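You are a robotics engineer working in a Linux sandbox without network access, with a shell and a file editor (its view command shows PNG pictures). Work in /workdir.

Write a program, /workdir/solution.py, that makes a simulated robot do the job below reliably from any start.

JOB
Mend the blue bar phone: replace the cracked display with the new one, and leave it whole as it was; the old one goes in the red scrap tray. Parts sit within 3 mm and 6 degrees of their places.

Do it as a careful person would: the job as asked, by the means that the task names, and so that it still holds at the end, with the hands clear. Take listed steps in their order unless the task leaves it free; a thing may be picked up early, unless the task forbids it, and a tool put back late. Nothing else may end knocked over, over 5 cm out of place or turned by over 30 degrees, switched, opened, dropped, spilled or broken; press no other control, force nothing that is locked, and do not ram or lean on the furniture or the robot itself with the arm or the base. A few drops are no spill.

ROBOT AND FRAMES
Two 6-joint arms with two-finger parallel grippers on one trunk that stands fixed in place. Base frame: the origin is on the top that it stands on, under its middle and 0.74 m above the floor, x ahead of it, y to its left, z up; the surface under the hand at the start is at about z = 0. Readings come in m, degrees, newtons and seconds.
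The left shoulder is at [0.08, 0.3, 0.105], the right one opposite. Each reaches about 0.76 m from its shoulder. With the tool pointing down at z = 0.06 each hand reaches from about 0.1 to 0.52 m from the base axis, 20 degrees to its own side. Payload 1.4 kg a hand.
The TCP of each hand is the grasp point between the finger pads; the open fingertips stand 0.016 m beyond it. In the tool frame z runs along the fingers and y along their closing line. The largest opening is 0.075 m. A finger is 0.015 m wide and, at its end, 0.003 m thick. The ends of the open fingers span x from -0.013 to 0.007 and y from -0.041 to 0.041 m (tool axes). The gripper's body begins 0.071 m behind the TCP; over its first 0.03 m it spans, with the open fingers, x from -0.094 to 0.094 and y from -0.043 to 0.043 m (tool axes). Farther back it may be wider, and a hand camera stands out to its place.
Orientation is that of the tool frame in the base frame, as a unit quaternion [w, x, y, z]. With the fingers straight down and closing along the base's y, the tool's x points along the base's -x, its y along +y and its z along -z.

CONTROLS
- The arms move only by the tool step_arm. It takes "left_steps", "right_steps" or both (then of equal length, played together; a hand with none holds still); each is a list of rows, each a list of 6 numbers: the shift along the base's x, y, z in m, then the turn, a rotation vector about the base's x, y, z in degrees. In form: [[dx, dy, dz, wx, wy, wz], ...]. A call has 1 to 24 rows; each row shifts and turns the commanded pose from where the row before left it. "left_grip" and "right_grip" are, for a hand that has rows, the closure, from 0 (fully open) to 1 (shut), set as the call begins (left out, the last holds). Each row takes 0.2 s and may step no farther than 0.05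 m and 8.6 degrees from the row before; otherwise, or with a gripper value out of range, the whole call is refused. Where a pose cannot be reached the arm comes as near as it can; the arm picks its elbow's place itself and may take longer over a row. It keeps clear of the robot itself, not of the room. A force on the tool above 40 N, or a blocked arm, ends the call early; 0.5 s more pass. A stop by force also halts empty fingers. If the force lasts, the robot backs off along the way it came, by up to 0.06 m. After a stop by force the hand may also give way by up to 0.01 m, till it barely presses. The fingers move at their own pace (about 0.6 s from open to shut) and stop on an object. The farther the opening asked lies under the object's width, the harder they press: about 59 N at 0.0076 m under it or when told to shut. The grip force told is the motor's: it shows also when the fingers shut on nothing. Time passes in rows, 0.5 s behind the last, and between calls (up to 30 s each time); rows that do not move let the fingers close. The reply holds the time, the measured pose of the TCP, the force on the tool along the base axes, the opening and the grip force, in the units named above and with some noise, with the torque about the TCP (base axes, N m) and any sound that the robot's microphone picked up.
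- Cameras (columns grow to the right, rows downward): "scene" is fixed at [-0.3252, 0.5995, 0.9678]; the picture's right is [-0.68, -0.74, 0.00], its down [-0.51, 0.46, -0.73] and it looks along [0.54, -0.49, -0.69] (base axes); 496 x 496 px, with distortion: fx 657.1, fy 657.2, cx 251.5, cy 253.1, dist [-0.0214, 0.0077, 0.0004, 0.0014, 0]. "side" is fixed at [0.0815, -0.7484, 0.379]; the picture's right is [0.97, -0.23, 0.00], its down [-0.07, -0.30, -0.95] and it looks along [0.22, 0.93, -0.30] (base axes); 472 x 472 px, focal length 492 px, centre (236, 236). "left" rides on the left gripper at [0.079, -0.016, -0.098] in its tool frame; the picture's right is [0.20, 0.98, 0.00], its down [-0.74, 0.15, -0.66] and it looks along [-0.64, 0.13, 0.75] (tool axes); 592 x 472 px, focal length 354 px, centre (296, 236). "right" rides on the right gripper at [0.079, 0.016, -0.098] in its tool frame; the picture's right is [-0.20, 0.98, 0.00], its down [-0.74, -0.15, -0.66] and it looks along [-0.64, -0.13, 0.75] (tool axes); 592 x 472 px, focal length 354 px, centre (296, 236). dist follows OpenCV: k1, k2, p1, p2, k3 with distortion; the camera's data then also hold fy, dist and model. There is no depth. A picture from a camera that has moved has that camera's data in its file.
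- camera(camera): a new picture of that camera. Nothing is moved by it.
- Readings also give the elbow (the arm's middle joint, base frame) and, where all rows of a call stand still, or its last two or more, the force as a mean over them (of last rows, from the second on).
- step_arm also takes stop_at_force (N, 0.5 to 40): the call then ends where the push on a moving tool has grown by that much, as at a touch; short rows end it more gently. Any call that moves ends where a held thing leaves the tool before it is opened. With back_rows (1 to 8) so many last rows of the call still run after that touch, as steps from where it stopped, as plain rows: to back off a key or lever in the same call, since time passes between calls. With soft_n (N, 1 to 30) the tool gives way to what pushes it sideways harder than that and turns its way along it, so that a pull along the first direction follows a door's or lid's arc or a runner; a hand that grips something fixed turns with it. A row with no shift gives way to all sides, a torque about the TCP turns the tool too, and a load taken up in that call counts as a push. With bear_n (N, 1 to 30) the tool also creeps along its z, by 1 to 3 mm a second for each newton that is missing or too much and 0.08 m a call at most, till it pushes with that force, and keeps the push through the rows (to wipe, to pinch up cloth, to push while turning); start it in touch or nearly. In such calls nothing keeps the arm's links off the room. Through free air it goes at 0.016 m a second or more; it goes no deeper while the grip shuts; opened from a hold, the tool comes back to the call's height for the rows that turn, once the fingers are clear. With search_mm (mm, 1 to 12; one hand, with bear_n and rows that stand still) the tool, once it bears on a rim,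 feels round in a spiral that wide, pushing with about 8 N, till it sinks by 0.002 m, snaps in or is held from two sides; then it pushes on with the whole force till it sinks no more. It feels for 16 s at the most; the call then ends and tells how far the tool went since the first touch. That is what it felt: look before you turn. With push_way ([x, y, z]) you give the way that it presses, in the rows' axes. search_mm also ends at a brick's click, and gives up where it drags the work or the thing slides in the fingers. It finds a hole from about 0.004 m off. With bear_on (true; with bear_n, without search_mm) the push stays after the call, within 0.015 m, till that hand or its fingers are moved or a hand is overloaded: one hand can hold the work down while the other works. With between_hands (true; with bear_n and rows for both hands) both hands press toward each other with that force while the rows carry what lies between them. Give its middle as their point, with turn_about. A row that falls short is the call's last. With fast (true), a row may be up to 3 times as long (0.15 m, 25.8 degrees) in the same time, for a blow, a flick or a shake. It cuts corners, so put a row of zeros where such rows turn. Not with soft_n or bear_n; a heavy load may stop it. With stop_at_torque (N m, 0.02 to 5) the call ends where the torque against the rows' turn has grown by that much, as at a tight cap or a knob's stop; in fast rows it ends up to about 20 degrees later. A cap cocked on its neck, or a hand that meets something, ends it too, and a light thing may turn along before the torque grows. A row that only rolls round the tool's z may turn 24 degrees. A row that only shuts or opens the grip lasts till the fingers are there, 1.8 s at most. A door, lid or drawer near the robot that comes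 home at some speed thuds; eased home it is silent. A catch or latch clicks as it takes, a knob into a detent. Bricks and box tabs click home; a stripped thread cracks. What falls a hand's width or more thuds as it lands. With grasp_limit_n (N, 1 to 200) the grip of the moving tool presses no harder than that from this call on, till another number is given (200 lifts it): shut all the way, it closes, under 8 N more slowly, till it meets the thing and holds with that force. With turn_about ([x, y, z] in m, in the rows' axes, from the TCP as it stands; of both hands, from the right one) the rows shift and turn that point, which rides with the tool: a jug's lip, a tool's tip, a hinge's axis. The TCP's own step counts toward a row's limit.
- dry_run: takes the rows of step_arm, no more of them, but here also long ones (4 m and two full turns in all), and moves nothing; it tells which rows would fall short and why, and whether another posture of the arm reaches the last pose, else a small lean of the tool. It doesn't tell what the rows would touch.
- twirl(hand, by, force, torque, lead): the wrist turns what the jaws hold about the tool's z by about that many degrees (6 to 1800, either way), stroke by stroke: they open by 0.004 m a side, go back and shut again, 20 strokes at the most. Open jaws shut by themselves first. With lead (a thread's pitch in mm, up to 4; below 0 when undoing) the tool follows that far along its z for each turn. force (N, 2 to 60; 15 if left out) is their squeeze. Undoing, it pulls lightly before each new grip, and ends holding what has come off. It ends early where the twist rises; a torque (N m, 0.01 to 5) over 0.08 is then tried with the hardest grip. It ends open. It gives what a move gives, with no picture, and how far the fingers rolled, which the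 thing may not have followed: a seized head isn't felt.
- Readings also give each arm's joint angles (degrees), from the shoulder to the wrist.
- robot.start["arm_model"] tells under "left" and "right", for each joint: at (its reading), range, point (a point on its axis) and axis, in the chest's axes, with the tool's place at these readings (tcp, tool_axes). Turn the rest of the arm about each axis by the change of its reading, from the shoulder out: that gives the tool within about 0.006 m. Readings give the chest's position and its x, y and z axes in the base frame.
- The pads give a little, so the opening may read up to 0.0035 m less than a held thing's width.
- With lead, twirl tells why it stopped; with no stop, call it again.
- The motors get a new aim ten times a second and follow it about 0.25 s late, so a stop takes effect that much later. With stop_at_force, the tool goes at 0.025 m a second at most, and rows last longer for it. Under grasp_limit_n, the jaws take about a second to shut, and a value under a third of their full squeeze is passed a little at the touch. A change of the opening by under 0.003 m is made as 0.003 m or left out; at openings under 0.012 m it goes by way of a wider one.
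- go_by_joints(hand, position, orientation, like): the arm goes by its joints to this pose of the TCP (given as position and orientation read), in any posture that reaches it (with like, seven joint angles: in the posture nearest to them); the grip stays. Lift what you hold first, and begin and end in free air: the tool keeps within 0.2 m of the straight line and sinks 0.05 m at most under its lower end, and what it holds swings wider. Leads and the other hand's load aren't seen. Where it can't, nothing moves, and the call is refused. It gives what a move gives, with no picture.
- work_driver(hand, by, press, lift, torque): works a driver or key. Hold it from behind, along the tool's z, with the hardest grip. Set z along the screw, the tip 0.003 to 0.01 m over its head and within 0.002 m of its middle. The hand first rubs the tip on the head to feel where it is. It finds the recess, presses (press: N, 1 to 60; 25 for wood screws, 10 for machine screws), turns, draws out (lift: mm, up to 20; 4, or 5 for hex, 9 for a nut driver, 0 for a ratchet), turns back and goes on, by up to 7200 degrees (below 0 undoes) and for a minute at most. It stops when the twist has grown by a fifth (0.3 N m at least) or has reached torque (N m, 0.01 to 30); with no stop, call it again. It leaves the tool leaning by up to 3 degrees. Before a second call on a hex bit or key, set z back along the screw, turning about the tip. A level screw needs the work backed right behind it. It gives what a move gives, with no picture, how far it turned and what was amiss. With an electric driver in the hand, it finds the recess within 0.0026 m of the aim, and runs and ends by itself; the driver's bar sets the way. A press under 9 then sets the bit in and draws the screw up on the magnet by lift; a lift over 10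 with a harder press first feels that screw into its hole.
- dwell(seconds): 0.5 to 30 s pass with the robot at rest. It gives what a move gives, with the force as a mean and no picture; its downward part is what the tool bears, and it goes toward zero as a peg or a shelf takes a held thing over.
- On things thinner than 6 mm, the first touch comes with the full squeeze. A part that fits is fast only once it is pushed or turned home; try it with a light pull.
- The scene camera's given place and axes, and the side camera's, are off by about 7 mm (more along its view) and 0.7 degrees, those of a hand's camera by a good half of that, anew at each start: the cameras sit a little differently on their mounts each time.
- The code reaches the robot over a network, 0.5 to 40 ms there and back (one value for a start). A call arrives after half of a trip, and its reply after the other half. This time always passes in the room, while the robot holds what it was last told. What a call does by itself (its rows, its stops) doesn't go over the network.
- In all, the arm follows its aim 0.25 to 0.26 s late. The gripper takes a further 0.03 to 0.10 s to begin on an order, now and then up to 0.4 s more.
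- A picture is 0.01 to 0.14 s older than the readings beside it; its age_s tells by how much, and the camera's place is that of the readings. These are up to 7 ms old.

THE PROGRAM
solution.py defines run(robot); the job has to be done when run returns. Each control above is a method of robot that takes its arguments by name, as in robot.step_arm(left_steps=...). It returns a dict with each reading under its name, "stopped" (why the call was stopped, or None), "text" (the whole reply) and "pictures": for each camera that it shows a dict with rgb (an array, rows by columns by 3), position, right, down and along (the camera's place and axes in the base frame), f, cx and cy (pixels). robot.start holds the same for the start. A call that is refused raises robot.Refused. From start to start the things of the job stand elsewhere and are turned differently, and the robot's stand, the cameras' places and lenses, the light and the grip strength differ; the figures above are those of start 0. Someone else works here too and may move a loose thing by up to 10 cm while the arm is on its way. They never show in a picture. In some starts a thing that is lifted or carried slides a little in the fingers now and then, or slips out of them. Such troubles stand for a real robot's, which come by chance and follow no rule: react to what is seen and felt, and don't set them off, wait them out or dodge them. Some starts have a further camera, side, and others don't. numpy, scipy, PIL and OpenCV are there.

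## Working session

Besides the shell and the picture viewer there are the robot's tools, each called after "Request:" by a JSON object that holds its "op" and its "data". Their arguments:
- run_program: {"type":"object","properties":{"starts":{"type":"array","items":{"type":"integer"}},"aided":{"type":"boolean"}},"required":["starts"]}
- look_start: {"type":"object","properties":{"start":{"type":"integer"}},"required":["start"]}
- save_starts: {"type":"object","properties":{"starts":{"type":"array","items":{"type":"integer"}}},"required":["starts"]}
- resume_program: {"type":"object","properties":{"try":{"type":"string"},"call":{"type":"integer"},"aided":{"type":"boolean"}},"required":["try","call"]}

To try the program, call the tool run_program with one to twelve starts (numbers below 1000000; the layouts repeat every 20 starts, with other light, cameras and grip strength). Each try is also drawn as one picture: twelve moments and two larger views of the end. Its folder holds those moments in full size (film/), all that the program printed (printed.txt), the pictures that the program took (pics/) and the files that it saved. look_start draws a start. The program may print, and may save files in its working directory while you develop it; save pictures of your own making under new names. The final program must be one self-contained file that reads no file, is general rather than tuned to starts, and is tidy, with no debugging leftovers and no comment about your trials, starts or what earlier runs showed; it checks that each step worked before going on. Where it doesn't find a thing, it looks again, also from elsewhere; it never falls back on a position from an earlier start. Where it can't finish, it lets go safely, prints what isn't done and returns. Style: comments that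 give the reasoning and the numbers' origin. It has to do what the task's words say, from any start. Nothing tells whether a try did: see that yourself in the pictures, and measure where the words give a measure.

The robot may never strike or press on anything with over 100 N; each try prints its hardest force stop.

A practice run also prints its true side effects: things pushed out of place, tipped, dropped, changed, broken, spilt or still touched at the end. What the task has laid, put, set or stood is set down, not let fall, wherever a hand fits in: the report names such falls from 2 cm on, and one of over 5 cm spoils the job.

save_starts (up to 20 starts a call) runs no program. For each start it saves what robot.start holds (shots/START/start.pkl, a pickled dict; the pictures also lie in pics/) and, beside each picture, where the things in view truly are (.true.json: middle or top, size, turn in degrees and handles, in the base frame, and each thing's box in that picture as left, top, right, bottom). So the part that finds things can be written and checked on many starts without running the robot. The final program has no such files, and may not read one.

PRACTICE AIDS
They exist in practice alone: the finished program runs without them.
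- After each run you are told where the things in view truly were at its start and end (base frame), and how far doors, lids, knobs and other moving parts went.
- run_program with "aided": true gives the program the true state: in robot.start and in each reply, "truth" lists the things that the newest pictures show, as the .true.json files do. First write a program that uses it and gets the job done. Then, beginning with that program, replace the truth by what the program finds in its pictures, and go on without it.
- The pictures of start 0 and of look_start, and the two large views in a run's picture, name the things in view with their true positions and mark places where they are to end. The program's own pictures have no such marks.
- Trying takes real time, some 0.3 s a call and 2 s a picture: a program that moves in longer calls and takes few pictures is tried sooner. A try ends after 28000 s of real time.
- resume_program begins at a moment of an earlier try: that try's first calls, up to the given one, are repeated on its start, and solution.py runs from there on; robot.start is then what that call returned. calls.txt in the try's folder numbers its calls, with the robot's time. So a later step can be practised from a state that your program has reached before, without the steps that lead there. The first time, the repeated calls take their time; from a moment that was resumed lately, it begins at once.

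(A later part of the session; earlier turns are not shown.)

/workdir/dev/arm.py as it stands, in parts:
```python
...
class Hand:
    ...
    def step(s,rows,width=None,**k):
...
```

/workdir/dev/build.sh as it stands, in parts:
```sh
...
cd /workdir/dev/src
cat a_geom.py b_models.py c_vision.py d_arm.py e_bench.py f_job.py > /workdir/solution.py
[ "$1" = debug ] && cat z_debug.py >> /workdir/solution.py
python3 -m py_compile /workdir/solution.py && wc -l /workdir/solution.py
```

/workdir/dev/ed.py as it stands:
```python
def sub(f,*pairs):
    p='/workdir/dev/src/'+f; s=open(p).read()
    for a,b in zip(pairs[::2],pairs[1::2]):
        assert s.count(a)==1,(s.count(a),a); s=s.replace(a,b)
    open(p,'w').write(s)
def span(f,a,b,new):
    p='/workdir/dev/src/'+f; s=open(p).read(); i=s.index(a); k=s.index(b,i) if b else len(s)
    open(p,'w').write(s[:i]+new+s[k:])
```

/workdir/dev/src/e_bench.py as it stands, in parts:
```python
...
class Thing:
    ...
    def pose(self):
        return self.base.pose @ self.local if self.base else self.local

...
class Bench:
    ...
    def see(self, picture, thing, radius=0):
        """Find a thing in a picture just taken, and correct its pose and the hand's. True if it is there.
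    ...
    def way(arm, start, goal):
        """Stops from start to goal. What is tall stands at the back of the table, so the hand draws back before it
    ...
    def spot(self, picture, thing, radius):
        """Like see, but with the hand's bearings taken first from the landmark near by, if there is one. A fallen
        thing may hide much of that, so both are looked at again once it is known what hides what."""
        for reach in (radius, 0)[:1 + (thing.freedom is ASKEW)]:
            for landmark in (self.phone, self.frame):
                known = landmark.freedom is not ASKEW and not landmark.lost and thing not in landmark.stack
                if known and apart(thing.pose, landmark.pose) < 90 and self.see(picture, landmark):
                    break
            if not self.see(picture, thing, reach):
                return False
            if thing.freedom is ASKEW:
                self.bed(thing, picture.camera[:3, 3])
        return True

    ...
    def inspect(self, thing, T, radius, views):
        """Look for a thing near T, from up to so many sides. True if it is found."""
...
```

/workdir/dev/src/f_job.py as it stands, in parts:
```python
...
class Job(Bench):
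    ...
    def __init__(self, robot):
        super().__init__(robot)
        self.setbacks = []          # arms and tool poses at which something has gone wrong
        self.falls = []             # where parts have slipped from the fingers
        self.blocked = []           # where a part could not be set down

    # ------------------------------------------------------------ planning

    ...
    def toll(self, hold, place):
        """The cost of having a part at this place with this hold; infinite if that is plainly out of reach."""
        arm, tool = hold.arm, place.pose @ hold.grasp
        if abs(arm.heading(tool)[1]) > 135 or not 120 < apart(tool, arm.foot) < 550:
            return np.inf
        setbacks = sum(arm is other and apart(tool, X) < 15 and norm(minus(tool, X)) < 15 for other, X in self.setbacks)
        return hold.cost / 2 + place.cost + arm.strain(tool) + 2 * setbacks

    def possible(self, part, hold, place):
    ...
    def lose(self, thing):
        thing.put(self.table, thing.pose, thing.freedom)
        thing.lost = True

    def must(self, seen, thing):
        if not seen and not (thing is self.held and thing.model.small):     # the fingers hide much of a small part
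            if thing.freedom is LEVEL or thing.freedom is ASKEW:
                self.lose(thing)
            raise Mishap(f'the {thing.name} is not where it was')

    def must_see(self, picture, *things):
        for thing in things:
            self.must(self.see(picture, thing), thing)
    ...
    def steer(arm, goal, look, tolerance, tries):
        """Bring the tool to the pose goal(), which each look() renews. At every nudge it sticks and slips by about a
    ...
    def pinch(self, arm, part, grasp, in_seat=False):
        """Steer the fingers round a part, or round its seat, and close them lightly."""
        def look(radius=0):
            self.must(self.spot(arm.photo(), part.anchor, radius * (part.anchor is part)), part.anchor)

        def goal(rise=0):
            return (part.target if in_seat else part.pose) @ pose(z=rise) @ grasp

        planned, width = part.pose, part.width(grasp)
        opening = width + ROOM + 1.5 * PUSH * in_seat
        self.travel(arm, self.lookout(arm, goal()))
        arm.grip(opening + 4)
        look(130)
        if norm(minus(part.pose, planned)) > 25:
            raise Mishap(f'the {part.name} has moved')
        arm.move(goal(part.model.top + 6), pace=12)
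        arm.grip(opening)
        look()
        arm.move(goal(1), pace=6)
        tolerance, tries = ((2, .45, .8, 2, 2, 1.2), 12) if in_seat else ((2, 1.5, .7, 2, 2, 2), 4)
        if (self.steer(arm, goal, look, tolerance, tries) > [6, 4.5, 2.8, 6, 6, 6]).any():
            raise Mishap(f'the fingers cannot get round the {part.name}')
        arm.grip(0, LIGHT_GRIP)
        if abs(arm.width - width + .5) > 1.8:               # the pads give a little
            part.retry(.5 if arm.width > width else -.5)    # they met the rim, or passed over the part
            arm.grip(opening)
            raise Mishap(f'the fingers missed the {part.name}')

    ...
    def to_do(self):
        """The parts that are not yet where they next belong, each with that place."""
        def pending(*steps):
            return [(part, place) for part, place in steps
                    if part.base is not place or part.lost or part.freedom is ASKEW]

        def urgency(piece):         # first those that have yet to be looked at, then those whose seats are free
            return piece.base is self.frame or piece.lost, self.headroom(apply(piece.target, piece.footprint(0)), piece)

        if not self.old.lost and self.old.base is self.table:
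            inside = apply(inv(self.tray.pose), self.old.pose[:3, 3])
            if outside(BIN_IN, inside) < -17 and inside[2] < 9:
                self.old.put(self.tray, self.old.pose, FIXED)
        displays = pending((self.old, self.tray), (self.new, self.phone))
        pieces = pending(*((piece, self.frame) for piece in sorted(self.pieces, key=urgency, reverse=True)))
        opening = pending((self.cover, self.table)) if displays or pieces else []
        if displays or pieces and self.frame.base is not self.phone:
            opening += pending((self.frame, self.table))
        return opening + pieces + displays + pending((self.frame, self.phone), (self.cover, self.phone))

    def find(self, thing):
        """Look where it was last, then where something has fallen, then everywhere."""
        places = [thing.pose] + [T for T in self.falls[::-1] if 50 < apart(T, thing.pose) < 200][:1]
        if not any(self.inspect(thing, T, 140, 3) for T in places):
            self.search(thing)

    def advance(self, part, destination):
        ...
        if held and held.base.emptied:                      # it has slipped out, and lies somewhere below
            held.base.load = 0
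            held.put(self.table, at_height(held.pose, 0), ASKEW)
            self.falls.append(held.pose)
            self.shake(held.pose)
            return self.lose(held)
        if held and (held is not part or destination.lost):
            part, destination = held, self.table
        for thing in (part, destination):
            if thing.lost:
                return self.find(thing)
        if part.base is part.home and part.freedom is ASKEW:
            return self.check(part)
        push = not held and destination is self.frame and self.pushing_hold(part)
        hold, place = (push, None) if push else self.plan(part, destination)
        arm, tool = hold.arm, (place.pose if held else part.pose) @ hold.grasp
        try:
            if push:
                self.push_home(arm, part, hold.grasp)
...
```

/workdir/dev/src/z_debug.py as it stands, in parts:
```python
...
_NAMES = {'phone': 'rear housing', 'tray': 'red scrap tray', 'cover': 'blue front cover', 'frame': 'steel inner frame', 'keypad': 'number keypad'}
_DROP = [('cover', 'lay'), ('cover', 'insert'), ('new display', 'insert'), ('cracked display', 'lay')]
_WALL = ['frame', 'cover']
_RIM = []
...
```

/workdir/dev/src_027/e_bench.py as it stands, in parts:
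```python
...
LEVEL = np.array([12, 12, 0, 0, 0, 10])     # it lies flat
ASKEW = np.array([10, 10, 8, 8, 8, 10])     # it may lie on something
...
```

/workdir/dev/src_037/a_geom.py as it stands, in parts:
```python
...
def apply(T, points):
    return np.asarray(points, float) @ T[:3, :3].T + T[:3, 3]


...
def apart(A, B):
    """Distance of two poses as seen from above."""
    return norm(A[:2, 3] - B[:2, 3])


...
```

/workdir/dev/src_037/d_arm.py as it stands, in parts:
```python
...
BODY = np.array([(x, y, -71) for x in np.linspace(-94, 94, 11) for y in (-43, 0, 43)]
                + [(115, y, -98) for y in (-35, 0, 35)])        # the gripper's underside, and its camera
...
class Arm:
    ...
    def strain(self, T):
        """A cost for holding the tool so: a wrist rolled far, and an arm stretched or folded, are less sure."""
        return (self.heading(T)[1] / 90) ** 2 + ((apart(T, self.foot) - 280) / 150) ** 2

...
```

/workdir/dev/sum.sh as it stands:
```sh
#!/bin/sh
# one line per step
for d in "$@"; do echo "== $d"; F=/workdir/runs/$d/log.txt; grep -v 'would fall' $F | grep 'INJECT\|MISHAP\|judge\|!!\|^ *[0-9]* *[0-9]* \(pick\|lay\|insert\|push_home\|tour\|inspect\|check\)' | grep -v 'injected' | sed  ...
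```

```bash
cd /workdir/dev; python3 - <<'E'
exec(open('/workdir/dev/ed.py').read())
sub('e_bench.py','''                known = landmark.freedom is not ASKEW and not landmark.lost and thing not in landmark.stack
                if known and apart(thing.pose, landmark.pose) < 90 and self.see(picture, landmark):
                    break
''','''                known = landmark.base is self.table and landmark.freedom is not ASKEW and not landmark.lost
                if known and thing not in (landmark, self.phone) and apart(thing.pose, landmark.pose) < 90 \\
                        and self.see(picture, landmark):
                    break
''')
sub('f_job.py','''        return hold.cost / 2 + place.cost + arm.strain(tool) + 2 * setbacks
''','''        beyond = apply(tool, BODY)[:, 0].max() - self.phone.pose[0, 3]      # a leaflet stands behind the phone
        return hold.cost / 2 + place.cost + arm.strain(tool) + 2 * setbacks + max(0, beyond - 120) / 20
''',
'''            if thing.freedom is LEVEL or thing.freedom is ASKEW:
                self.lose(thing)
''','''            if thing.freedom is LEVEL or thing.freedom is ASKEW:
                self.lose(thing)
            elif not self.held:                             # it cannot move, so the hands have lost their bearings
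                for arm in self.arms:
                    arm.error = np.zeros(6)
''',
'''        if (self.steer(arm, goal, look, tolerance, tries) > [6, 4.5, 2.8, 6, 6, 6]).any():
''','''        if (self.steer(arm, goal, look, tolerance, tries) > [6, 4.5, 2.8, 6, 6, 6]).any():
            for thing in self.things:                       # someone may have moved a loose thing into the way
                if thing.freedom is LEVEL and thing not in part.stack and apart(thing.pose, planned) < 200:
                    self.lose(thing)
''',
'''        return opening + pieces + displays + pending(''','''        fallen = [step for step in displays if step[0].freedom is ASKEW]    # these may lie on the pieces
        return opening + fallen + pieces + displays + pending(''',
'''        for thing in (part, destination):
            if thing.lost:
''','''        for thing in [part, destination] + [thing for thing in self.things if thing.freedom is LEVEL and not held]:
            if thing.lost:
''')
sub('z_debug.py',"_WALL = ['frame', 'cover']","_WALL = []")
E
sh build.sh debug
```

```text
1633 /workdir/solution.py
```

```bash
cd /workdir/dev; python3 - <<'E'
exec(open('/workdir/dev/ed.py').read())
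sub('f_job.py','''            for thing in self.things:                       # someone may have moved a loose thing into the way
                if thing.freedom is LEVEL and thing not in part.stack and apart(thing.pose, planned) < 200:
                    self.lose(thing)
''','''            self.suspects = [thing for thing in self.things
                             if thing.freedom is LEVEL and thing not in part.stack and apart(thing.pose, planned) < 200]
''',
'''        for thing in [part, destination] + [thing for thing in self.things if thing.freedom is LEVEL and not held]:
''','''        while self.suspects:
            thing = self.suspects.pop()
            self.inspect(thing, thing.pose, 130, 2)
        for thing in (part, destination):
''',
'''        self.blocked = []           # where a part could not be set down
''','''        self.blocked = []           # where a part could not be set down
        self.suspects = []          # loose things that someone may have moved into the way of the fingers
''',
'''        fallen = [step for step in displays if step[0].freedom is ASKEW]    # these may lie on the pieces
        return opening + fallen + pieces + displays + pending(''','''        fallen = [(part, place) for part, place in displays if part.base is self.table and part.freedom is ASKEW]
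        if not fallen:              # else it may lie on the pieces, and goes first
            opening += pieces
        return opening + displays + pending(''')
E
grep -n -B22 -A4 'fallen = ' src/f_job.py
```

```text
343-        self.must(any(self.judge(picture, part) for picture in pictures), part)
344-
345-    # ------------------------------------------------------------ the order of things
346-
347-    def to_do(self):
348-        """The parts that are not yet where they next belong, each with that place."""
349-        def pending(*steps):
350-            return [(part, place) for part, place in steps
351-                    if part.base is not place or part.lost or part.freedom is ASKEW]
352-
353-        def urgency(piece):         # first those that have yet to be looked at, then those whose seats are free
354-            return piece.base is self.frame or piece.lost, self.headroom(apply(piece.target, piece.footprint(0)), piece)
355-
356-        if not self.old.lost and self.old.base is self.table:
357-            inside = apply(inv(self.tray.pose), self.old.pose[:3, 3])
358-            if outside(BIN_IN, inside) < -17 and inside[2] < 9:
359-                self.old.put(self.tray, self.old.pose, FIXED)
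360-        displays = pending((self.old, self.tray), (self.new, self.phone))
361-        pieces = pending(*((piece, self.frame) for piece in sorted(self.pieces, key=urgency, reverse=True)))
362-        opening = pending((self.cover, self.table)) if displays or pieces else []
363-        if displays or pieces and self.frame.base is not self.phone:
364-            opening += pending((self.frame, self.table))
365:        fallen = [(part, place) for part, place in displays if part.base is self.table and part.freedom is ASKEW]
366-        if not fallen:              # else it may lie on the pieces, and goes first
367-            opening += pieces
368-        return opening + displays + pending((self.frame, self.phone), (self.cover, self.phone))
369-
```

```bash
cd /workdir/dev; python3 - <<'E'
exec(open('/workdir/dev/ed.py').read())
span('f_job.py','        fallen = [(part','    def find(','''        # A display that has fallen may lie on the pieces; otherwise a piece may have fallen into the displays' way.
        fallen = any(part is self.held or part.base is self.table and part.freedom is ASKEW for part, _ in displays)
        closing = pending((self.frame, self.phone), (self.cover, self.phone))
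        return opening + (displays + pieces if fallen else pieces + displays) + closing

''')
sub('z_debug.py',"_DROP = [('cover', 'lay'), ('cover', 'insert'), ('new display', 'insert'), ('cracked display', 'lay')]","_DROP = [('frame', 'insert'), ('new display', 'insert'), ('cracked display', 'lay')]")
E
sh build.sh debug
```

```text
1638 /workdir/solution.py
```

Request:
{"op": "run_program", "data": {"starts": [47,50,51,52,53,54], "aided": true}}

```text
start 47: the program ran to its end; ended at 658 s after 537 calls; force stops 0; side effects: none; picture: runs/041_start47/film.png
truly, at the start (base frame, m): new display middle [0.257, 0.337, 0.003], turned -13.0 degrees; call key strip middle [0.25, 0.12, 0.026], turned -90.0 degrees; number keypad middle [0.22, 0.12, 0.026], turned -90.0 degrees; rear housing middle [0.256, 0.12, 0.014], turned -90.0 degrees; steel inner frame middle [0.256, 0.12, 0.02], turned -90.0 degrees; blue front cover middle [0.256, 0.12, 0.023], turned -90.0 degrees; cracked display middle [0.28, 0.12, 0.019], turned -90.0 degrees; scrap tray top [0.077, 0.494, 0.004], turned -85.0 degrees; bar phone leaflet middle [0.495, 0.365, 0.133], turned -88.0 degrees; screen press leaflet middle [0.519, -0.295, 0.133], turned -90.0 degrees; red pressure plate middle [0.351, -0.32, 0.017], turned 0.0 degrees; gold phone body middle [0.196, -0.28, 0.004], turned -90.0 degrees; new white screen middle [0.196, -0.37, 0.015], turned -90.0 degrees; screen rest middle [0.196, -0.37, 0.007], turned -90.0 degrees; red scrap tray middle [0.077, 0.494, 0.01], turned -85.0 degrees
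truly, at the end (base frame, m): new display middle [0.28, 0.12, 0.019], turned -90.0 degrees; earpiece middle [0.312, 0.224, 0.009], turned -90.0 degrees; call key strip middle [0.254, 0.224, 0.01], turned -90.0 degrees; number keypad middle [0.224, 0.224, 0.01], turned -90.0 degrees; rear housing middle [0.256, 0.12, 0.014], turned -90.0 degrees; steel inner frame middle [0.26, 0.224, 0.004], turned -90.0 degrees; blue front cover middle [0.226, 0.005, 0.006], turned -90.0 degrees; cracked display middle [0.076, 0.495, 0.007], turned -25.0 degrees; scrap tray top [0.077, 0.494, 0.004], turned -85.0 degrees; new white screen middle [0.196, -0.37, 0.015], turned -90.0 degrees; screen rest middle [0.196, -0.37, 0.007], turned -90.0 degrees; gold phone body middle [0.196, -0.28, 0.004], turned -90.0 degrees; red scrap tray middle [0.077, 0.494, 0.01], turned -85.0 degrees; red pressure plate middle [0.351, -0.32, 0.017], turned 0.0 degrees; bar phone leaflet middle [0.495, 0.365, 0.133], turned -88.0 degrees; screen press leaflet middle [0.519, -0.295, 0.133], turned -90.0 degrees
again: the left arm: injected: the held thing left the tool
again: the left arm: stopped in row 19 (left hand): the held thing left the t
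again: the new display does not go in
stopped: the hands cannot bring the new display to the phone
not done: new display to phone, frame to phone, cover to phone
while withdrawing: the hands cannot bring the new display to the table
calls 537 pics 98 clock 658 cpu 106 real 867

start 50: the program ran to its end; ended at 308 s after 187 calls; force stops 0; side effects: none; picture: runs/041_start50/film.png
truly, at the start (base frame, m): new display middle [0.232, 0.112, 0.003], turned 120.0 degrees; call key strip middle [0.25, -0.08, 0.026], turned -90.0 degrees; number keypad middle [0.22, -0.08, 0.026], turned -90.0 degrees; rear housing middle [0.256, -0.08, 0.014], turned -90.0 degrees; steel inner frame middle [0.256, -0.08, 0.02], turned -90.0 degrees; blue front cover middle [0.256, -0.08, 0.023], turned -90.0 degrees; cracked display middle [0.28, -0.08, 0.019], turned -90.0 degrees; scrap tray top [0.273, 0.243, 0.004], turned -92.0 degrees; bar phone leaflet middle [0.482, 0.157, 0.133], turned -100.0 degrees; red scrap tray middle [0.273, 0.243, 0.01], turned -92.0 degrees; screen press leaflet middle [0.519, -0.495, 0.133], turned -90.0 degrees; red pressure plate middle [0.351, -0.52, 0.017], turned 0.0 degrees; gold phone body middle [0.196, -0.48, 0.004], turned -90.0 degrees; new white screen middle [0.196, -0.57, 0.015], turned -90.0 degrees; screen rest middle [0.196, -0.57, 0.007], turned -90.0 degrees
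truly, at the end (base frame, m): new display middle [0.232, 0.112, 0.003], turned 120.0 degrees; earpiece middle [0.298, 0.02, 0.009], turned -92.0 degrees; call key strip middle [0.24, 0.021, 0.01], turned -92.0 degrees; number keypad middle [0.211, 0.023, 0.01], turned -92.0 degrees; rear housing middle [0.256, -0.08, 0.014], turned -90.0 degrees; steel inner frame middle [0.246, 0.022, 0.004], turned -92.0 degrees; blue front cover middle [0.215, -0.188, 0.006], turned -90.0 degrees; cracked display middle [0.211, -0.031, 0.012], turned -141.0 degrees; scrap tray top [0.273, 0.243, 0.004], turned -92.0 degrees; gold phone body middle [0.196, -0.48, 0.004], turned -90.0 degrees; red scrap tray middle [0.273, 0.243, 0.01], turned -92.0 degrees; new white screen middle [0.196, -0.57, 0.015], turned -90.0 degrees; screen rest middle [0.196, -0.57, 0.007], turned -90.0 degrees; red pressure plate middle [0.351, -0.52, 0.017], turned 0.0 degrees; screen press leaflet middle [0.519, -0.495, 0.133], turned -90.0 degrees; bar phone leaflet middle [0.482, 0.157, 0.133], turned -100.0 degrees
again: the left arm: injected: the held thing left the tool
stopped: the hands cannot bring the cracked display to the tray
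not done: cracked display to tray, new display to phone, frame to phone, cover to phone
calls 187 pics 39 clock 308 cpu 45 real 380

start 51: the program ran to its end; ended at 511 s after 374 calls; force stops 0; side effects: none; picture: runs/041_start51/film.png
truly, at the start (base frame, m): new display middle [0.429, 0.086, 0.003], turned -145.0 degrees; call key strip middle [0.35, -0.13, 0.026], turned -90.0 degrees; number keypad middle [0.32, -0.13, 0.026], turned -90.0 degrees; rear housing middle [0.356, -0.13, 0.014], turned -90.0 degrees; steel inner frame middle [0.356, -0.13, 0.02], turned -90.0 degrees; blue front cover middle [0.356, -0.13, 0.023], turned -90.0 degrees; cracked display middle [0.38, -0.13, 0.019], turned -90.0 degrees; scrap tray top [0.317, 0.128, 0.004], turned -76.0 degrees; red scrap tray middle [0.317, 0.128, 0.01], turned -76.0 degrees; gold phone body middle [0.296, -0.53, 0.004], turned -90.0 degrees; red pressure plate middle [0.451, -0.57, 0.017], turned 0.0 degrees; bar phone leaflet middle [0.588, 0.037, 0.133], turned -88.0 degrees; screen press leaflet middle [0.619, -0.545, 0.133], turned -90.0 degrees; new white screen middle [0.296, -0.62, 0.015], turned -90.0 degrees; screen rest middle [0.296, -0.62, 0.007], turned -90.0 degrees
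truly, at the end (base frame, m): new display middle [0.38, -0.13, 0.019], turned -90.0 degrees; earpiece middle [0.382, -0.202, 0.006], turned -96.0 degrees; call key strip middle [0.326, -0.174, 0.02], turned -92.0 degrees; number keypad middle [0.297, -0.172, 0.02], turned -93.0 degrees; rear housing middle [0.356, -0.13, 0.014], turned -90.0 degrees; steel inner frame middle [0.333, -0.171, 0.014], turned -93.0 degrees; blue front cover middle [0.298, -0.013, 0.006], turned -90.0 degrees; cracked display middle [0.319, 0.128, 0.007], turned -45.0 degrees; scrap tray top [0.318, 0.128, 0.004], turned -76.0 degrees; gold phone body middle [0.296, -0.53, 0.004], turned -90.0 degrees; new white screen middle [0.296, -0.62, 0.015], turned -90.0 degrees; screen rest middle [0.296, -0.62, 0.007], turned -90.0 degrees; red scrap tray middle [0.318, 0.128, 0.01], turned -76.0 degrees; red pressure plate middle [0.451, -0.57, 0.017], turned 0.0 degrees
again: the right arm: injected: the held thing left the tool
stopped: the hands cannot bring the frame to the table
not done: frame to table, earpiece to frame, keypad to frame, call key strip to frame, new display to phone, frame to phone, cover to phone
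calls 374 pics 72 clock 511 cpu 63 real 629

start 52: the program ran to its end; ended at 337 s after 228 calls; force stops 0; side effects: none; picture: runs/041_start52/film.png
truly, at the start (base frame, m): new display middle [0.127, -0.015, 0.003], turned -168.0 degrees; call key strip middle [0.35, -0.08, 0.026], turned -90.0 degrees; number keypad middle [0.32, -0.08, 0.026], turned -90.0 degrees; rear housing middle [0.356, -0.08, 0.014], turned -90.0 degrees; steel inner frame middle [0.356, -0.08, 0.02], turned -90.0 degrees; blue front cover middle [0.356, -0.08, 0.023], turned -90.0 degrees; cracked display middle [0.38, -0.08, 0.019], turned -90.0 degrees; scrap tray top [0.271, 0.056, 0.004], turned 148.0 degrees; bar phone leaflet middle [0.566, 0.181, 0.133], turned -93.0 degrees; gold phone body middle [0.296, -0.48, 0.004], turned -90.0 degrees; red pressure plate middle [0.451, -0.52, 0.017], turned 0.0 degrees; red scrap tray middle [0.271, 0.056, 0.01], turned 148.0 degrees; screen press leaflet middle [0.619, -0.495, 0.133], turned -90.0 degrees; new white screen middle [0.296, -0.57, 0.015], turned -90.0 degrees; screen rest middle [0.296, -0.57, 0.007], turned -90.0 degrees
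truly, at the end (base frame, m): new display middle [0.226, -0.026, 0.003], turned -143.0 degrees; earpiece middle [0.356, -0.18, 0.009], turned -90.0 degrees; call key strip middle [0.298, -0.18, 0.01], turned -90.0 degrees; number keypad middle [0.268, -0.18, 0.01], turned -90.0 degrees; rear housing middle [0.356, -0.08, 0.014], turned -90.0 degrees; steel inner frame middle [0.304, -0.18, 0.004], turned -90.0 degrees; blue front cover middle [0.196, -0.097, 0.006], turned -90.0 degrees; cracked display middle [0.274, 0.056, 0.007], turned -62.0 degrees; scrap tray top [0.271, 0.056, 0.004], turned 148.0 degrees; gold phone body middle [0.296, -0.48, 0.004], turned -90.0 degrees; new white screen middle [0.296, -0.57, 0.015], turned -90.0 degrees; screen rest middle [0.296, -0.57, 0.007], turned -90.0 degrees; red pressure plate middle [0.451, -0.52, 0.017], turned 0.0 degrees; red scrap tray middle [0.271, 0.056, 0.01], turned 148.0 degrees; bar phone leaflet middle [0.566, 0.181, 0.133], turned -93.0 degrees; screen press leaflet middle [0.619, -0.495, 0.133], turned -90.0 degrees
again: the right arm: injected: the held thing left the tool
again: the left arm: injected: the held thing left the tool
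stopped: the hands cannot bring the new display to the phone
not done: new display to phone, frame to phone, cover to phone
calls 228 pics 47 clock 337 cpu 43 real 420

start 53: the program ran to its end; ended at 191 s after 156 calls; force stops 0; side effects: none; picture: runs/041_start53/film.png
truly, at the start (base frame, m): new display middle [0.303, -0.039, 0.003], turned -69.0 degrees; call key strip middle [0.3, -0.13, 0.026], turned -90.0 degrees; number keypad middle [0.27, -0.13, 0.026], turned -90.0 degrees; rear housing middle [0.306, -0.13, 0.014], turned -90.0 degrees; steel inner frame middle [0.306, -0.13, 0.02], turned -90.0 degrees; blue front cover middle [0.306, -0.13, 0.023], turned -90.0 degrees; cracked display middle [0.33, -0.13, 0.019], turned -90.0 degrees; scrap tray top [0.163, 0.239, 0.004], turned -87.0 degrees; bar phone leaflet middle [0.526, -0.099, 0.133], turned -94.0 degrees; red scrap tray middle [0.163, 0.239, 0.01], turned -87.0 degrees; red pressure plate middle [0.401, -0.57, 0.017], turned 0.0 degrees; screen press leaflet middle [0.569, -0.545, 0.133], turned -90.0 degrees; gold phone body middle [0.246, -0.53, 0.004], turned -90.0 degrees; new white screen middle [0.246, -0.62, 0.015], turned -90.0 degrees; screen rest middle [0.246, -0.62, 0.007], turned -90.0 degrees
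truly, at the end (base frame, m): new display middle [0.303, -0.039, 0.003], turned -69.0 degrees; earpiece middle [0.346, -0.229, 0.009], turned -90.0 degrees; call key strip middle [0.288, -0.229, 0.01], turned -90.0 degrees; number keypad middle [0.259, -0.229, 0.01], turned -90.0 degrees; rear housing middle [0.306, -0.13, 0.014], turned -90.0 degrees; steel inner frame middle [0.294, -0.229, 0.004], turned -90.0 degrees; blue front cover middle [0.238, 0.008, 0.006], turned -60.0 degrees; cracked display middle [0.33, -0.13, 0.019], turned -90.0 degrees; scrap tray top [0.163, 0.239, 0.004], turned -87.0 degrees; gold phone body middle [0.246, -0.53, 0.004], turned -90.0 degrees; red scrap tray middle [0.163, 0.239, 0.01], turned -87.0 degrees; new white screen middle [0.246, -0.62, 0.015], turned -90.0 degrees; screen rest middle [0.246, -0.62, 0.007], turned -90.0 degrees; red pressure plate middle [0.401, -0.57, 0.017], turned 0.0 degrees; screen press leaflet middle [0.569, -0.545, 0.133], turned -90.0 degrees; bar phone leaflet middle [0.526, -0.099, 0.133], turned -94.0 degrees
stopped: the hands cannot bring the cracked display to the tray
not done: cracked display to tray, new display to phone, frame to phone, cover to phone
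calls 156 pics 31 clock 191 cpu 36 real 259

start 54: the program ran to its end; ended at 708 s after 523 calls; force stops 0; side effects: none; picture: runs/041_start54/film.png
truly, at the start (base frame, m): new display middle [0.392, 0.096, 0.003], turned -177.0 degrees; call key strip middle [0.35, -0.08, 0.026], turned -90.0 degrees; number keypad middle [0.32, -0.08, 0.026], turned -90.0 degrees; rear housing middle [0.356, -0.08, 0.014], turned -90.0 degrees; steel inner frame middle [0.356, -0.08, 0.02], turned -90.0 degrees; blue front cover middle [0.356, -0.08, 0.023], turned -90.0 degrees; cracked display middle [0.38, -0.08, 0.019], turned -90.0 degrees; scrap tray top [0.283, 0.151, 0.004], turned 66.0 degrees; red scrap tray middle [0.283, 0.151, 0.01], turned 66.0 degrees; gold phone body middle [0.296, -0.48, 0.004], turned -90.0 degrees; red pressure plate middle [0.451, -0.52, 0.017], turned 0.0 degrees; bar phone leaflet middle [0.579, 0.085, 0.133], turned -99.0 degrees; screen press leaflet middle [0.619, -0.495, 0.133], turned -90.0 degrees
truly, at the end (base frame, m): new display middle [0.38, -0.08, 0.019], turned -91.0 degrees; earpiece middle [0.408, -0.08, 0.025], turned -90.0 degrees; call key strip middle [0.349, -0.08, 0.026], turned -90.0 degrees; number keypad middle [0.32, -0.08, 0.026], turned -90.0 degrees; rear housing middle [0.356, -0.08, 0.014], turned -90.0 degrees; steel inner frame middle [0.356, -0.08, 0.02], turned -90.0 degrees; blue front cover middle [0.356, -0.081, 0.022], turned -90.0 degrees; cracked display middle [0.285, 0.152, 0.007], turned -24.0 degrees; scrap tray top [0.283, 0.151, 0.004], turned 66.0 degrees; gold phone body middle [0.296, -0.48, 0.004], turned -90.0 degrees; new white screen middle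 [0.296, -0.57, 0.015], turned -90.0 degrees; screen rest middle [0.296, -0.57, 0.007], turned -90.0 degrees; red scrap tray middle [0.283, 0.151, 0.01], turned 66.0 degrees; red pressure plate middle [0.451, -0.52, 0.017], turned 0.0 degrees; screen press leaflet middle [0.619, -0.495, 0.133], turned -90.0 degrees
again: the right arm: injected: the held thing left the tool
again: the cracked display has moved
done
calls 523 pics 98 clock 708 cpu 91 real 867
```

```bash
cd /workdir/runs; for r in 53 52; do echo == $r; grep -v 'nudge\|relax\|skim\| lift\|settle' 041_start$r/log.txt | tail -42 | cut -c1-150; done
```

```text
== 53
 116   183    reaches True right (333 -128 35.9 y1 t10.0)
 117   183    reaches True right (336 -131 35.9 y91 t10.0)
 118   183    reaches True right (336 -125 35.9 y91 t10.0)
 119   183    reaches True right (339 -128 35.9 y1 t10.0)
 120   183    reaches True right (336 -131 35.9 y-89 t10.0)
 121   183    reaches True right (331 -128 36.0 y1 t20.0)
 122   183    reaches False right (166 231 23.7 y93 t20.0)
 123   183    reaches False right (164 232 23.7 y63 t20.0)
 124   183    reaches False right (167 221 23.7 y93 t20.0)
 125   183    reaches True right (336 -133 36.0 y91 t20.0)
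 126   183    reaches True right (336 -122 36.0 y91 t20.0)
 127   183    reaches True left (336 -122 36.0 y-89 t20.0)
 128   183    reaches True left (331 -128 36.0 y1 t20.0)
 129   183    reaches False left (166 232 23.7 y-87 t20.0)
 130   183    reaches True left (331 -128 36.0 y-179 t20.0)
 131   183    reaches True right (336 -133 36.0 y-89 t20.0)
 132   183    reaches False left (166 231 23.7 y-87 t20.0)
 133   183    reaches False left (166 232 23.7 y93 t20.0)
 134   183    reaches False right (166 231 23.7 y93 t20.0)
 135   183    reaches False right (164 232 23.7 y63 t20.0)
 136   183    reaches False right (167 221 23.7 y93 t20.0)
 137   183    reaches False right (166 231 23.7 y93 t20.0)
 138   183    reaches False right (164 232 23.7 y63 t20.0)
 139   183    reaches False right (167 221 23.7 y93 t20.0)
 140   183    reaches False left (167 227 23.0 y-87 t0.0)
 141   183    reaches False left (167 227 23.0 y93 t0.0)
 142   183    reaches False left (166 230 23.6 y-87 t10.0)
 143   183    reaches False left (167 224 23.6 y-87 t10.0)
 144   183    reaches False left (166 230 23.6 y93 t10.0)
 145   183    reaches False left (166 232 23.7 y-87 t20.0)
 146   183    reaches False left (166 231 23.7 y-87 t20.0)
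 147   183    reaches False left (166 232 23.7 y93 t20.0)
 148   183    reaches False left (167 227 23.0 y-87 t0.0)
 149   183    reaches False left (167 227 23.0 y93 t0.0)
 150   183    reaches False left (166 230 23.6 y-87 t10.0)
 151   183    reaches False left (167 224 23.6 y-87 t10.0)
 152   183    reaches False left (166 230 23.6 y93 t10.0)
 153   183    reaches False left (166 232 23.7 y-87 t20.0)
 154   183    reaches False left (166 231 23.7 y-87 t20.0)
 155   183    reaches False left (166 232 23.7 y93 t20.0)
 155   183 park  right
 156   191    route strayed 1.6 [1.2 -0.7 0.8 -0.2 -0.1 -0.2]
== 52
 184   293    #42 see cracked ok 0.99/0.54/2 (265 46 4.0 y29 t0.0) derr [-1.4 -0.3 -1.4 -0.1 1.3 0.2] true(274 56 4 y28 t0)
 185   293    reaches True left (125 -28 19.0 y-78 t0.0)
 186   293    reaches True left (124 -25 19.6 y-78 t10.0)
 187   293    reaches True left (380 -74 35.9 y1 t10.0)
 187   293    plan left grasp(-3 0 19.6 y0 t10.0) -> phone (376 -74 16.3 y1 t0.0)
 187   293 pick  left new display (-3 0 19.6 y0 t10.0)
 188   297    route strayed 2.7 [-0.1 -1.3 2.4 -0.3 0.2 0.1]
 189   299    grip [53.6] -> 52.0 at (110 12 76.2 y-78 t10.0)
 190   299    #43 see new dis ok 1.00/0.08/2 (113 -29 0.0 y-77 t0.0) derr [1.9 1.0 -5.4 1.8 -1.7 -0.3] true(127 -15 0 y-78 t0)
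 192   302    grip [49.6] -> 49.0 at (112 -24 31.2 y-78 t9.6)
 193   302    #44 see new dis ok 1.00/0.00/1 (112 -29 0.0 y-77 t0.0) derr [0.8 0.5 -0.7 0.3 -0.4 0.1] true(127 -15 0 y-78 t0)
 201   308    #45 see new dis ok 0.99/0.00/1 (112 -30 0.0 y-77 t0.0) derr [-0.2 0.2 -0.1 0.1 0.2 0.0] true(127 -15 0 y-78 t0)
 201   308    steer [0.2 0.6 0.1 0.2 0.2 0.1]
 202   310    grip [0.0 15.0] -> 39.1 at (111 -27 19.7 y-77 t9.8)
 203   312    grip [0.0 22.0] -> 39.1 at (111 -27 19.7 y-77 t9.8)
 205   313    #46 see new dis ok 0.98/0.00/1 in hand [-0.4 0.2 -19.9 -0.0 9.8 -0.4]
 206   313    reaches True left (373 -74 35.9 y1 t9.8)
 206   313    plan left grasp(-3 -0 19.6 y0 t9.8) -> phone (376 -74 16.3 y1 t0.0)
 206   313 insert  left new display
 207   313    INJECT drop at row 9 of 24
 209   313 MISHAP the left arm: injected: the held thing left the tool
 209   313 inspect  new display (216 -44 0.0 y-46 t0.3) 140.0 3.0
 210   313    reaches True left (156 59 135.0 y-60 t0.0)
 211   323    route strayed 2.1 [0.6 -1.0 -1.8 0.4 0.2 0.1]
 212   325    grip [75.0] -> 74.8 at (157 59 134.0 y-60 t0.3)
 213   325    #47 see new dis ok 0.97/0.85/25 (265 50 0.0 y29 t0.0) derr [-0.4 -0.4 -0.7 -0.3 0.8 0.3] true(226 -26 0 y-53 t0)
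 213   325    #47 see new dis ok 0.96/0.30/24 (265 54 0.0 y28 t0.0) derr [0.9 1.3 -3.7 1.0 -0.6 -0.2] true(226 -26 0 y-53 t0)
 214   325    reaches True right (383 -74 35.3 y1 t0.0)
 215   325    reaches True right (380 -74 35.9 y1 t10.0)
 216   325    reaches True right (377 -74 36.0 y1 t20.0)
 217   325    reaches True right (383 -74 35.3 y91 t0.0)
 218   325    reaches True right (383 -77 35.9 y91 t10.0)
 219   325    reaches True right (383 -71 35.9 y91 t10.0)
 220   325    reaches True right (383 -80 36.0 y91 t20.0)
 221   325    reaches True right (383 -77 35.9 y-89 t10.0)
 222   325    reaches True right (383 -80 36.0 y-89 t20.0)
 223   325    reaches True left (380 -74 35.9 y1 t10.0)
 224   325    reaches True left (377 -74 36.0 y1 t20.0)
 225   325    reaches True left (383 -71 35.9 y-89 t10.0)
 226   325    reaches True left (383 -69 36.0 y-89 t20.0)
 226   325 park  left
 228   337    route strayed 3.6 [3.1 1.0 -1.5 0.2 0.2 -0.4]
```

```bash
cd /workdir/runs; for r in 50 51; do echo == $r; grep -v 'nudge\|relax\|skim\| lift\|settle' 041_start$r/log.txt | tail -16 | cut -c1-150; done; sh ../dev/sum.sh 041_start47 | tail -22;  grep -v 'nudge\|relax\|skim\|settle' 041_start47/log.txt | tail -40 | cut -c1-170
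```

```text
== 50
 171   292    reaches True left (298 245 23.6 y-4 t10.0)
 172   292    reaches True left (304 245 23.6 y-4 t10.0)
 173   292    reaches True left (296 245 23.7 y-4 t20.0)
 174   292    reaches True left (307 245 23.7 y-4 t20.0)
 175   292    reaches True left (301 245 23.0 y-4 t0.0)
 176   292    reaches True left (298 245 23.6 y-4 t10.0)
 177   292    reaches True left (301 242 23.6 y-94 t10.0)
 178   292    reaches True left (296 245 23.7 y-4 t20.0)
 179   292    reaches True left (301 240 23.7 y-94 t20.0)
 180   292    reaches True left (301 245 23.0 y-4 t0.0)
 181   292    reaches True left (298 245 23.6 y-4 t10.0)
 182   292    reaches True left (304 245 23.6 y-4 t10.0)
 183   292    reaches True left (296 245 23.7 y-4 t20.0)
 184   292    reaches True left (307 245 23.7 y-4 t20.0)
 184   292 park  left
 187   308    route strayed 1.5 [1.3 0.6 0.3 -0.0 -0.2 0.1]
== 51
 364   484    reaches True right (349 -135 34.5 y-3 t0.5)
 364   484    plan right grasp(-7 -0 18.2 y0 t0.5) -> phone (356 -136 16.3 y-3 t0.0)
 364   484 insert  right frame
 365   484    INJECT drop at row 11 of 19
 367   484 MISHAP the right arm: injected: the held thing left the tool
 367   484 inspect  frame (337 -163 0.0 y-2 t0.2) 140.0 3.0
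 368   484    reaches True right (224 -204 135.0 y20 t0.0)
 369   491    grip [10.0] -> 9.9 at (330 -162 48.0 y-2 t0.6)
 370   495    route strayed 3.0 [2.4 1.7 -0.4 0.2 -0.3 0.2]
 371   497    grip [75.0] -> 74.5 at (226 -203 134.4 y20 t0.1)
 372   497    #72 see phone ok 0.71/0.51/25 (356 -136 0.0 y-3 t0.0) derr [-8.6 6.3 -1.2 -0.5 -0.9 0.2] true(356 -130 8 y0 t0)
 372   497    #72 see frame ok 0.83/0.81/57 (334 -175 -1.5 y-6 t5.4) derr [0.0 0.0 -0.0 0.0 -0.0 -0.0] true(333 -171 0 y-3 t26)
 372   497    #72 see phone ok 0.75/0.44/25 (356 -136 0.0 y-3 t0.0) derr [-0.0 -0.0 0.0 -0.0 0.0 0.0] true(356 -130 8 y0 t0)
 372   497    #72 see frame ok 0.84/0.83/25 (334 -175 -5.1 y-5 t6.9) derr [0.0 -0.0 -0.0 -0.0 -0.0 -0.0] true(333 -171 0 y-3 t26)
 372   497 park  right
 374   511    route strayed 2.4 [1.8 0.6 -1.4 -0.2 -0.2 0.6]
184 judge earpiece frame [-0.1 -1.0 0.0] tilt 0 z006
186 pick left cracked display (-0 0 19.0 y0 t0.0)
205 lay left cracked display tray (82 487 4.0 y69 t0.0)
220 pick left new display (0 0 19.0 y-90 t0.0)
235 insert left new display
236 INJECT drop at row 10 of 24
238 inspect new display (251 270 0.0 y50 t0.5) 140.0 3.0
243 check keypad
247 judge keypad frame [0.0 0.0 0.0] tilt 0 z006
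247 check strip
250 judge strip frame [0.0 0.0 0.0] tilt 0 z006
250 check earpiece
253 judge earpiece frame [-0.1 0.0 0.0] tilt 0 z006
255 pick left new display (-0 0 19.0 y0 t0.0)
274 insert left new display
304 check new display
309 judge new display table [0.0 0.0 0.0] tilt 0 z016
311 pick left new display (-0 0 19.0 y0 t0.0)
327 insert left new display
428 MISHAP the new display does not go in
429 insert left new display
510 MISHAP the new display does not go in
 487   620    touch_down lag 5.0 f [-0.9 1.5 3.6] miss [0.3 0.1 6.0 0.3 -0.2 -0.2]
 488   620    #94 see phone ok 0.94/0.80/25 (263 123 0.0 y0 t0.0) derr [0.5 0.4 0.1 0.0 0.0 0.1] true(256 120 8 y0 t0)
 488   620    #94 see new dis ok 0.93/0.92/25 in hand [-2.1 -0.5 -14.3 6.1 1.7 -0.2]
 488   620    misfit new dis [0.31 7.14] [0.22 -0.30 6.85 0.34 0.44 -0.02] TRUE rel [2.0 0.0 0.0] tilt 1 z [0.02, 0.026]
 496   628    touch_down lag 7.4 f [0.6 0.0 5.4] miss [0.5 -0.3 6.6 -0.1 -0.2 -0.0]
 497   628    #95 see phone ok 0.94/0.81/25 (263 123 0.0 y0 t0.0) derr [-0.5 -0.6 0.5 -0.0 -0.0 -0.1] true(256 120 8 y0 t0)
 497   628    #95 see new dis ok 0.93/0.93/25 in hand [-2.0 -0.5 -14.4 6.2 1.6 -0.1]
 497   628    misfit new dis [0.24 7.06] [0.17 -0.21 6.89 -0.08 -0.37 -0.07] TRUE rel [2.0 0.0 0.0] tilt 2 z [0.019, 0.027]
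 502   633    touch_down lag 5.5 f [2.2 0.1 4.1] miss [-0.2 0.0 7.2 0.0 -0.0 0.0]
 503   633    #96 see phone ok 0.93/0.81/25 (263 123 0.0 y0 t0.0) derr [0.3 0.8 -0.3 0.0 -0.1 -0.1] true(256 120 8 y0 t0)
 503   633    #96 see new dis ok 0.94/0.93/25 in hand [-2.2 -0.5 -14.1 6.1 1.9 -0.2]
 503   633    misfit new dis [0.24 7.18] [-0.11 -0.20 7.12 -0.03 0.12 -0.12] TRUE rel [2.0 0.0 0.0] tilt 2 z [0.019, 0.027]
 508   638    touch_down lag 5.0 f [1.5 -0.7 3.5] miss [0.0 -0.6 6.9 -0.3 -0.4 -0.1]
 509   638    #97 see phone ok 0.94/0.81/25 (263 123 0.0 y0 t0.0) derr [-0.2 -0.5 0.3 -0.0 0.2 -0.0] true(256 120 8 y0 t0)
 509   638    #97 see new dis ok 0.94/0.91/25 in hand [-2.1 -0.5 -14.3 6.2 1.7 -0.1]
 509   638    misfit new dis [0.18 7.24] [0.01 -0.16 7.00 -0.19 -0.46 -0.06] TRUE rel [2.0 0.0 0.0] tilt 2 z [0.019, 0.027]
 510   640 MISHAP the new display does not go in
 511   640    reaches True right (291 123 35.9 y0 t10.0)
 512   640    reaches True right (288 123 36.0 y0 t20.0)
 513   640    reaches True right (294 121 35.9 y90 t10.0)
 514   640    reaches True right (294 118 36.0 y90 t20.0)
 515   640    reaches True right (294 123 35.3 y-180 t0.0)
 516   640    reaches True right (291 123 35.9 y-180 t10.0)
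 517   640    reaches True right (288 123 36.0 y-180 t20.0)
 518   640    reaches True left (294 123 35.3 y0 t0.0)
 519   640    reaches True left (291 123 35.9 y0 t10.0)
 520   640    reaches True left (296 123 35.9 y0 t10.0)
 521   640    reaches True left (288 123 36.0 y0 t20.0)
 522   640    reaches True left (299 123 36.0 y0 t20.0)
 523   640    reaches True left (293 129 36.0 y90 t20.0)
 524   640    reaches True left (294 123 35.3 y-90 t0.0)
 525   640    reaches True left (293 126 35.9 y-90 t10.0)
 526   640    reaches True left (294 121 35.9 y-90 t10.0)
 527   640    reaches True left (293 129 36.0 y-90 t20.0)
 528   640    reaches True left (294 118 36.0 y-90 t20.0)
 530   642    touch_down lag 6.0 f [0.3 -0.7 6.0] miss [0.2 0.1 21.5 0.0 0.0 0.0]
 532   645    grip [48.3] -> 48.2 at (288 124 38.2 y1 t7.0)
 533   646    lift [15.3 6.0] f [0.1 -1.3 -0.9] lag -2.2 at (287 126 49.6 y0 t6.5) w 48.2
 535   647 park  left
 537   658    route strayed 2.0 [1.9 0.6 -0.1 0.1 -0.4 0.2]
```

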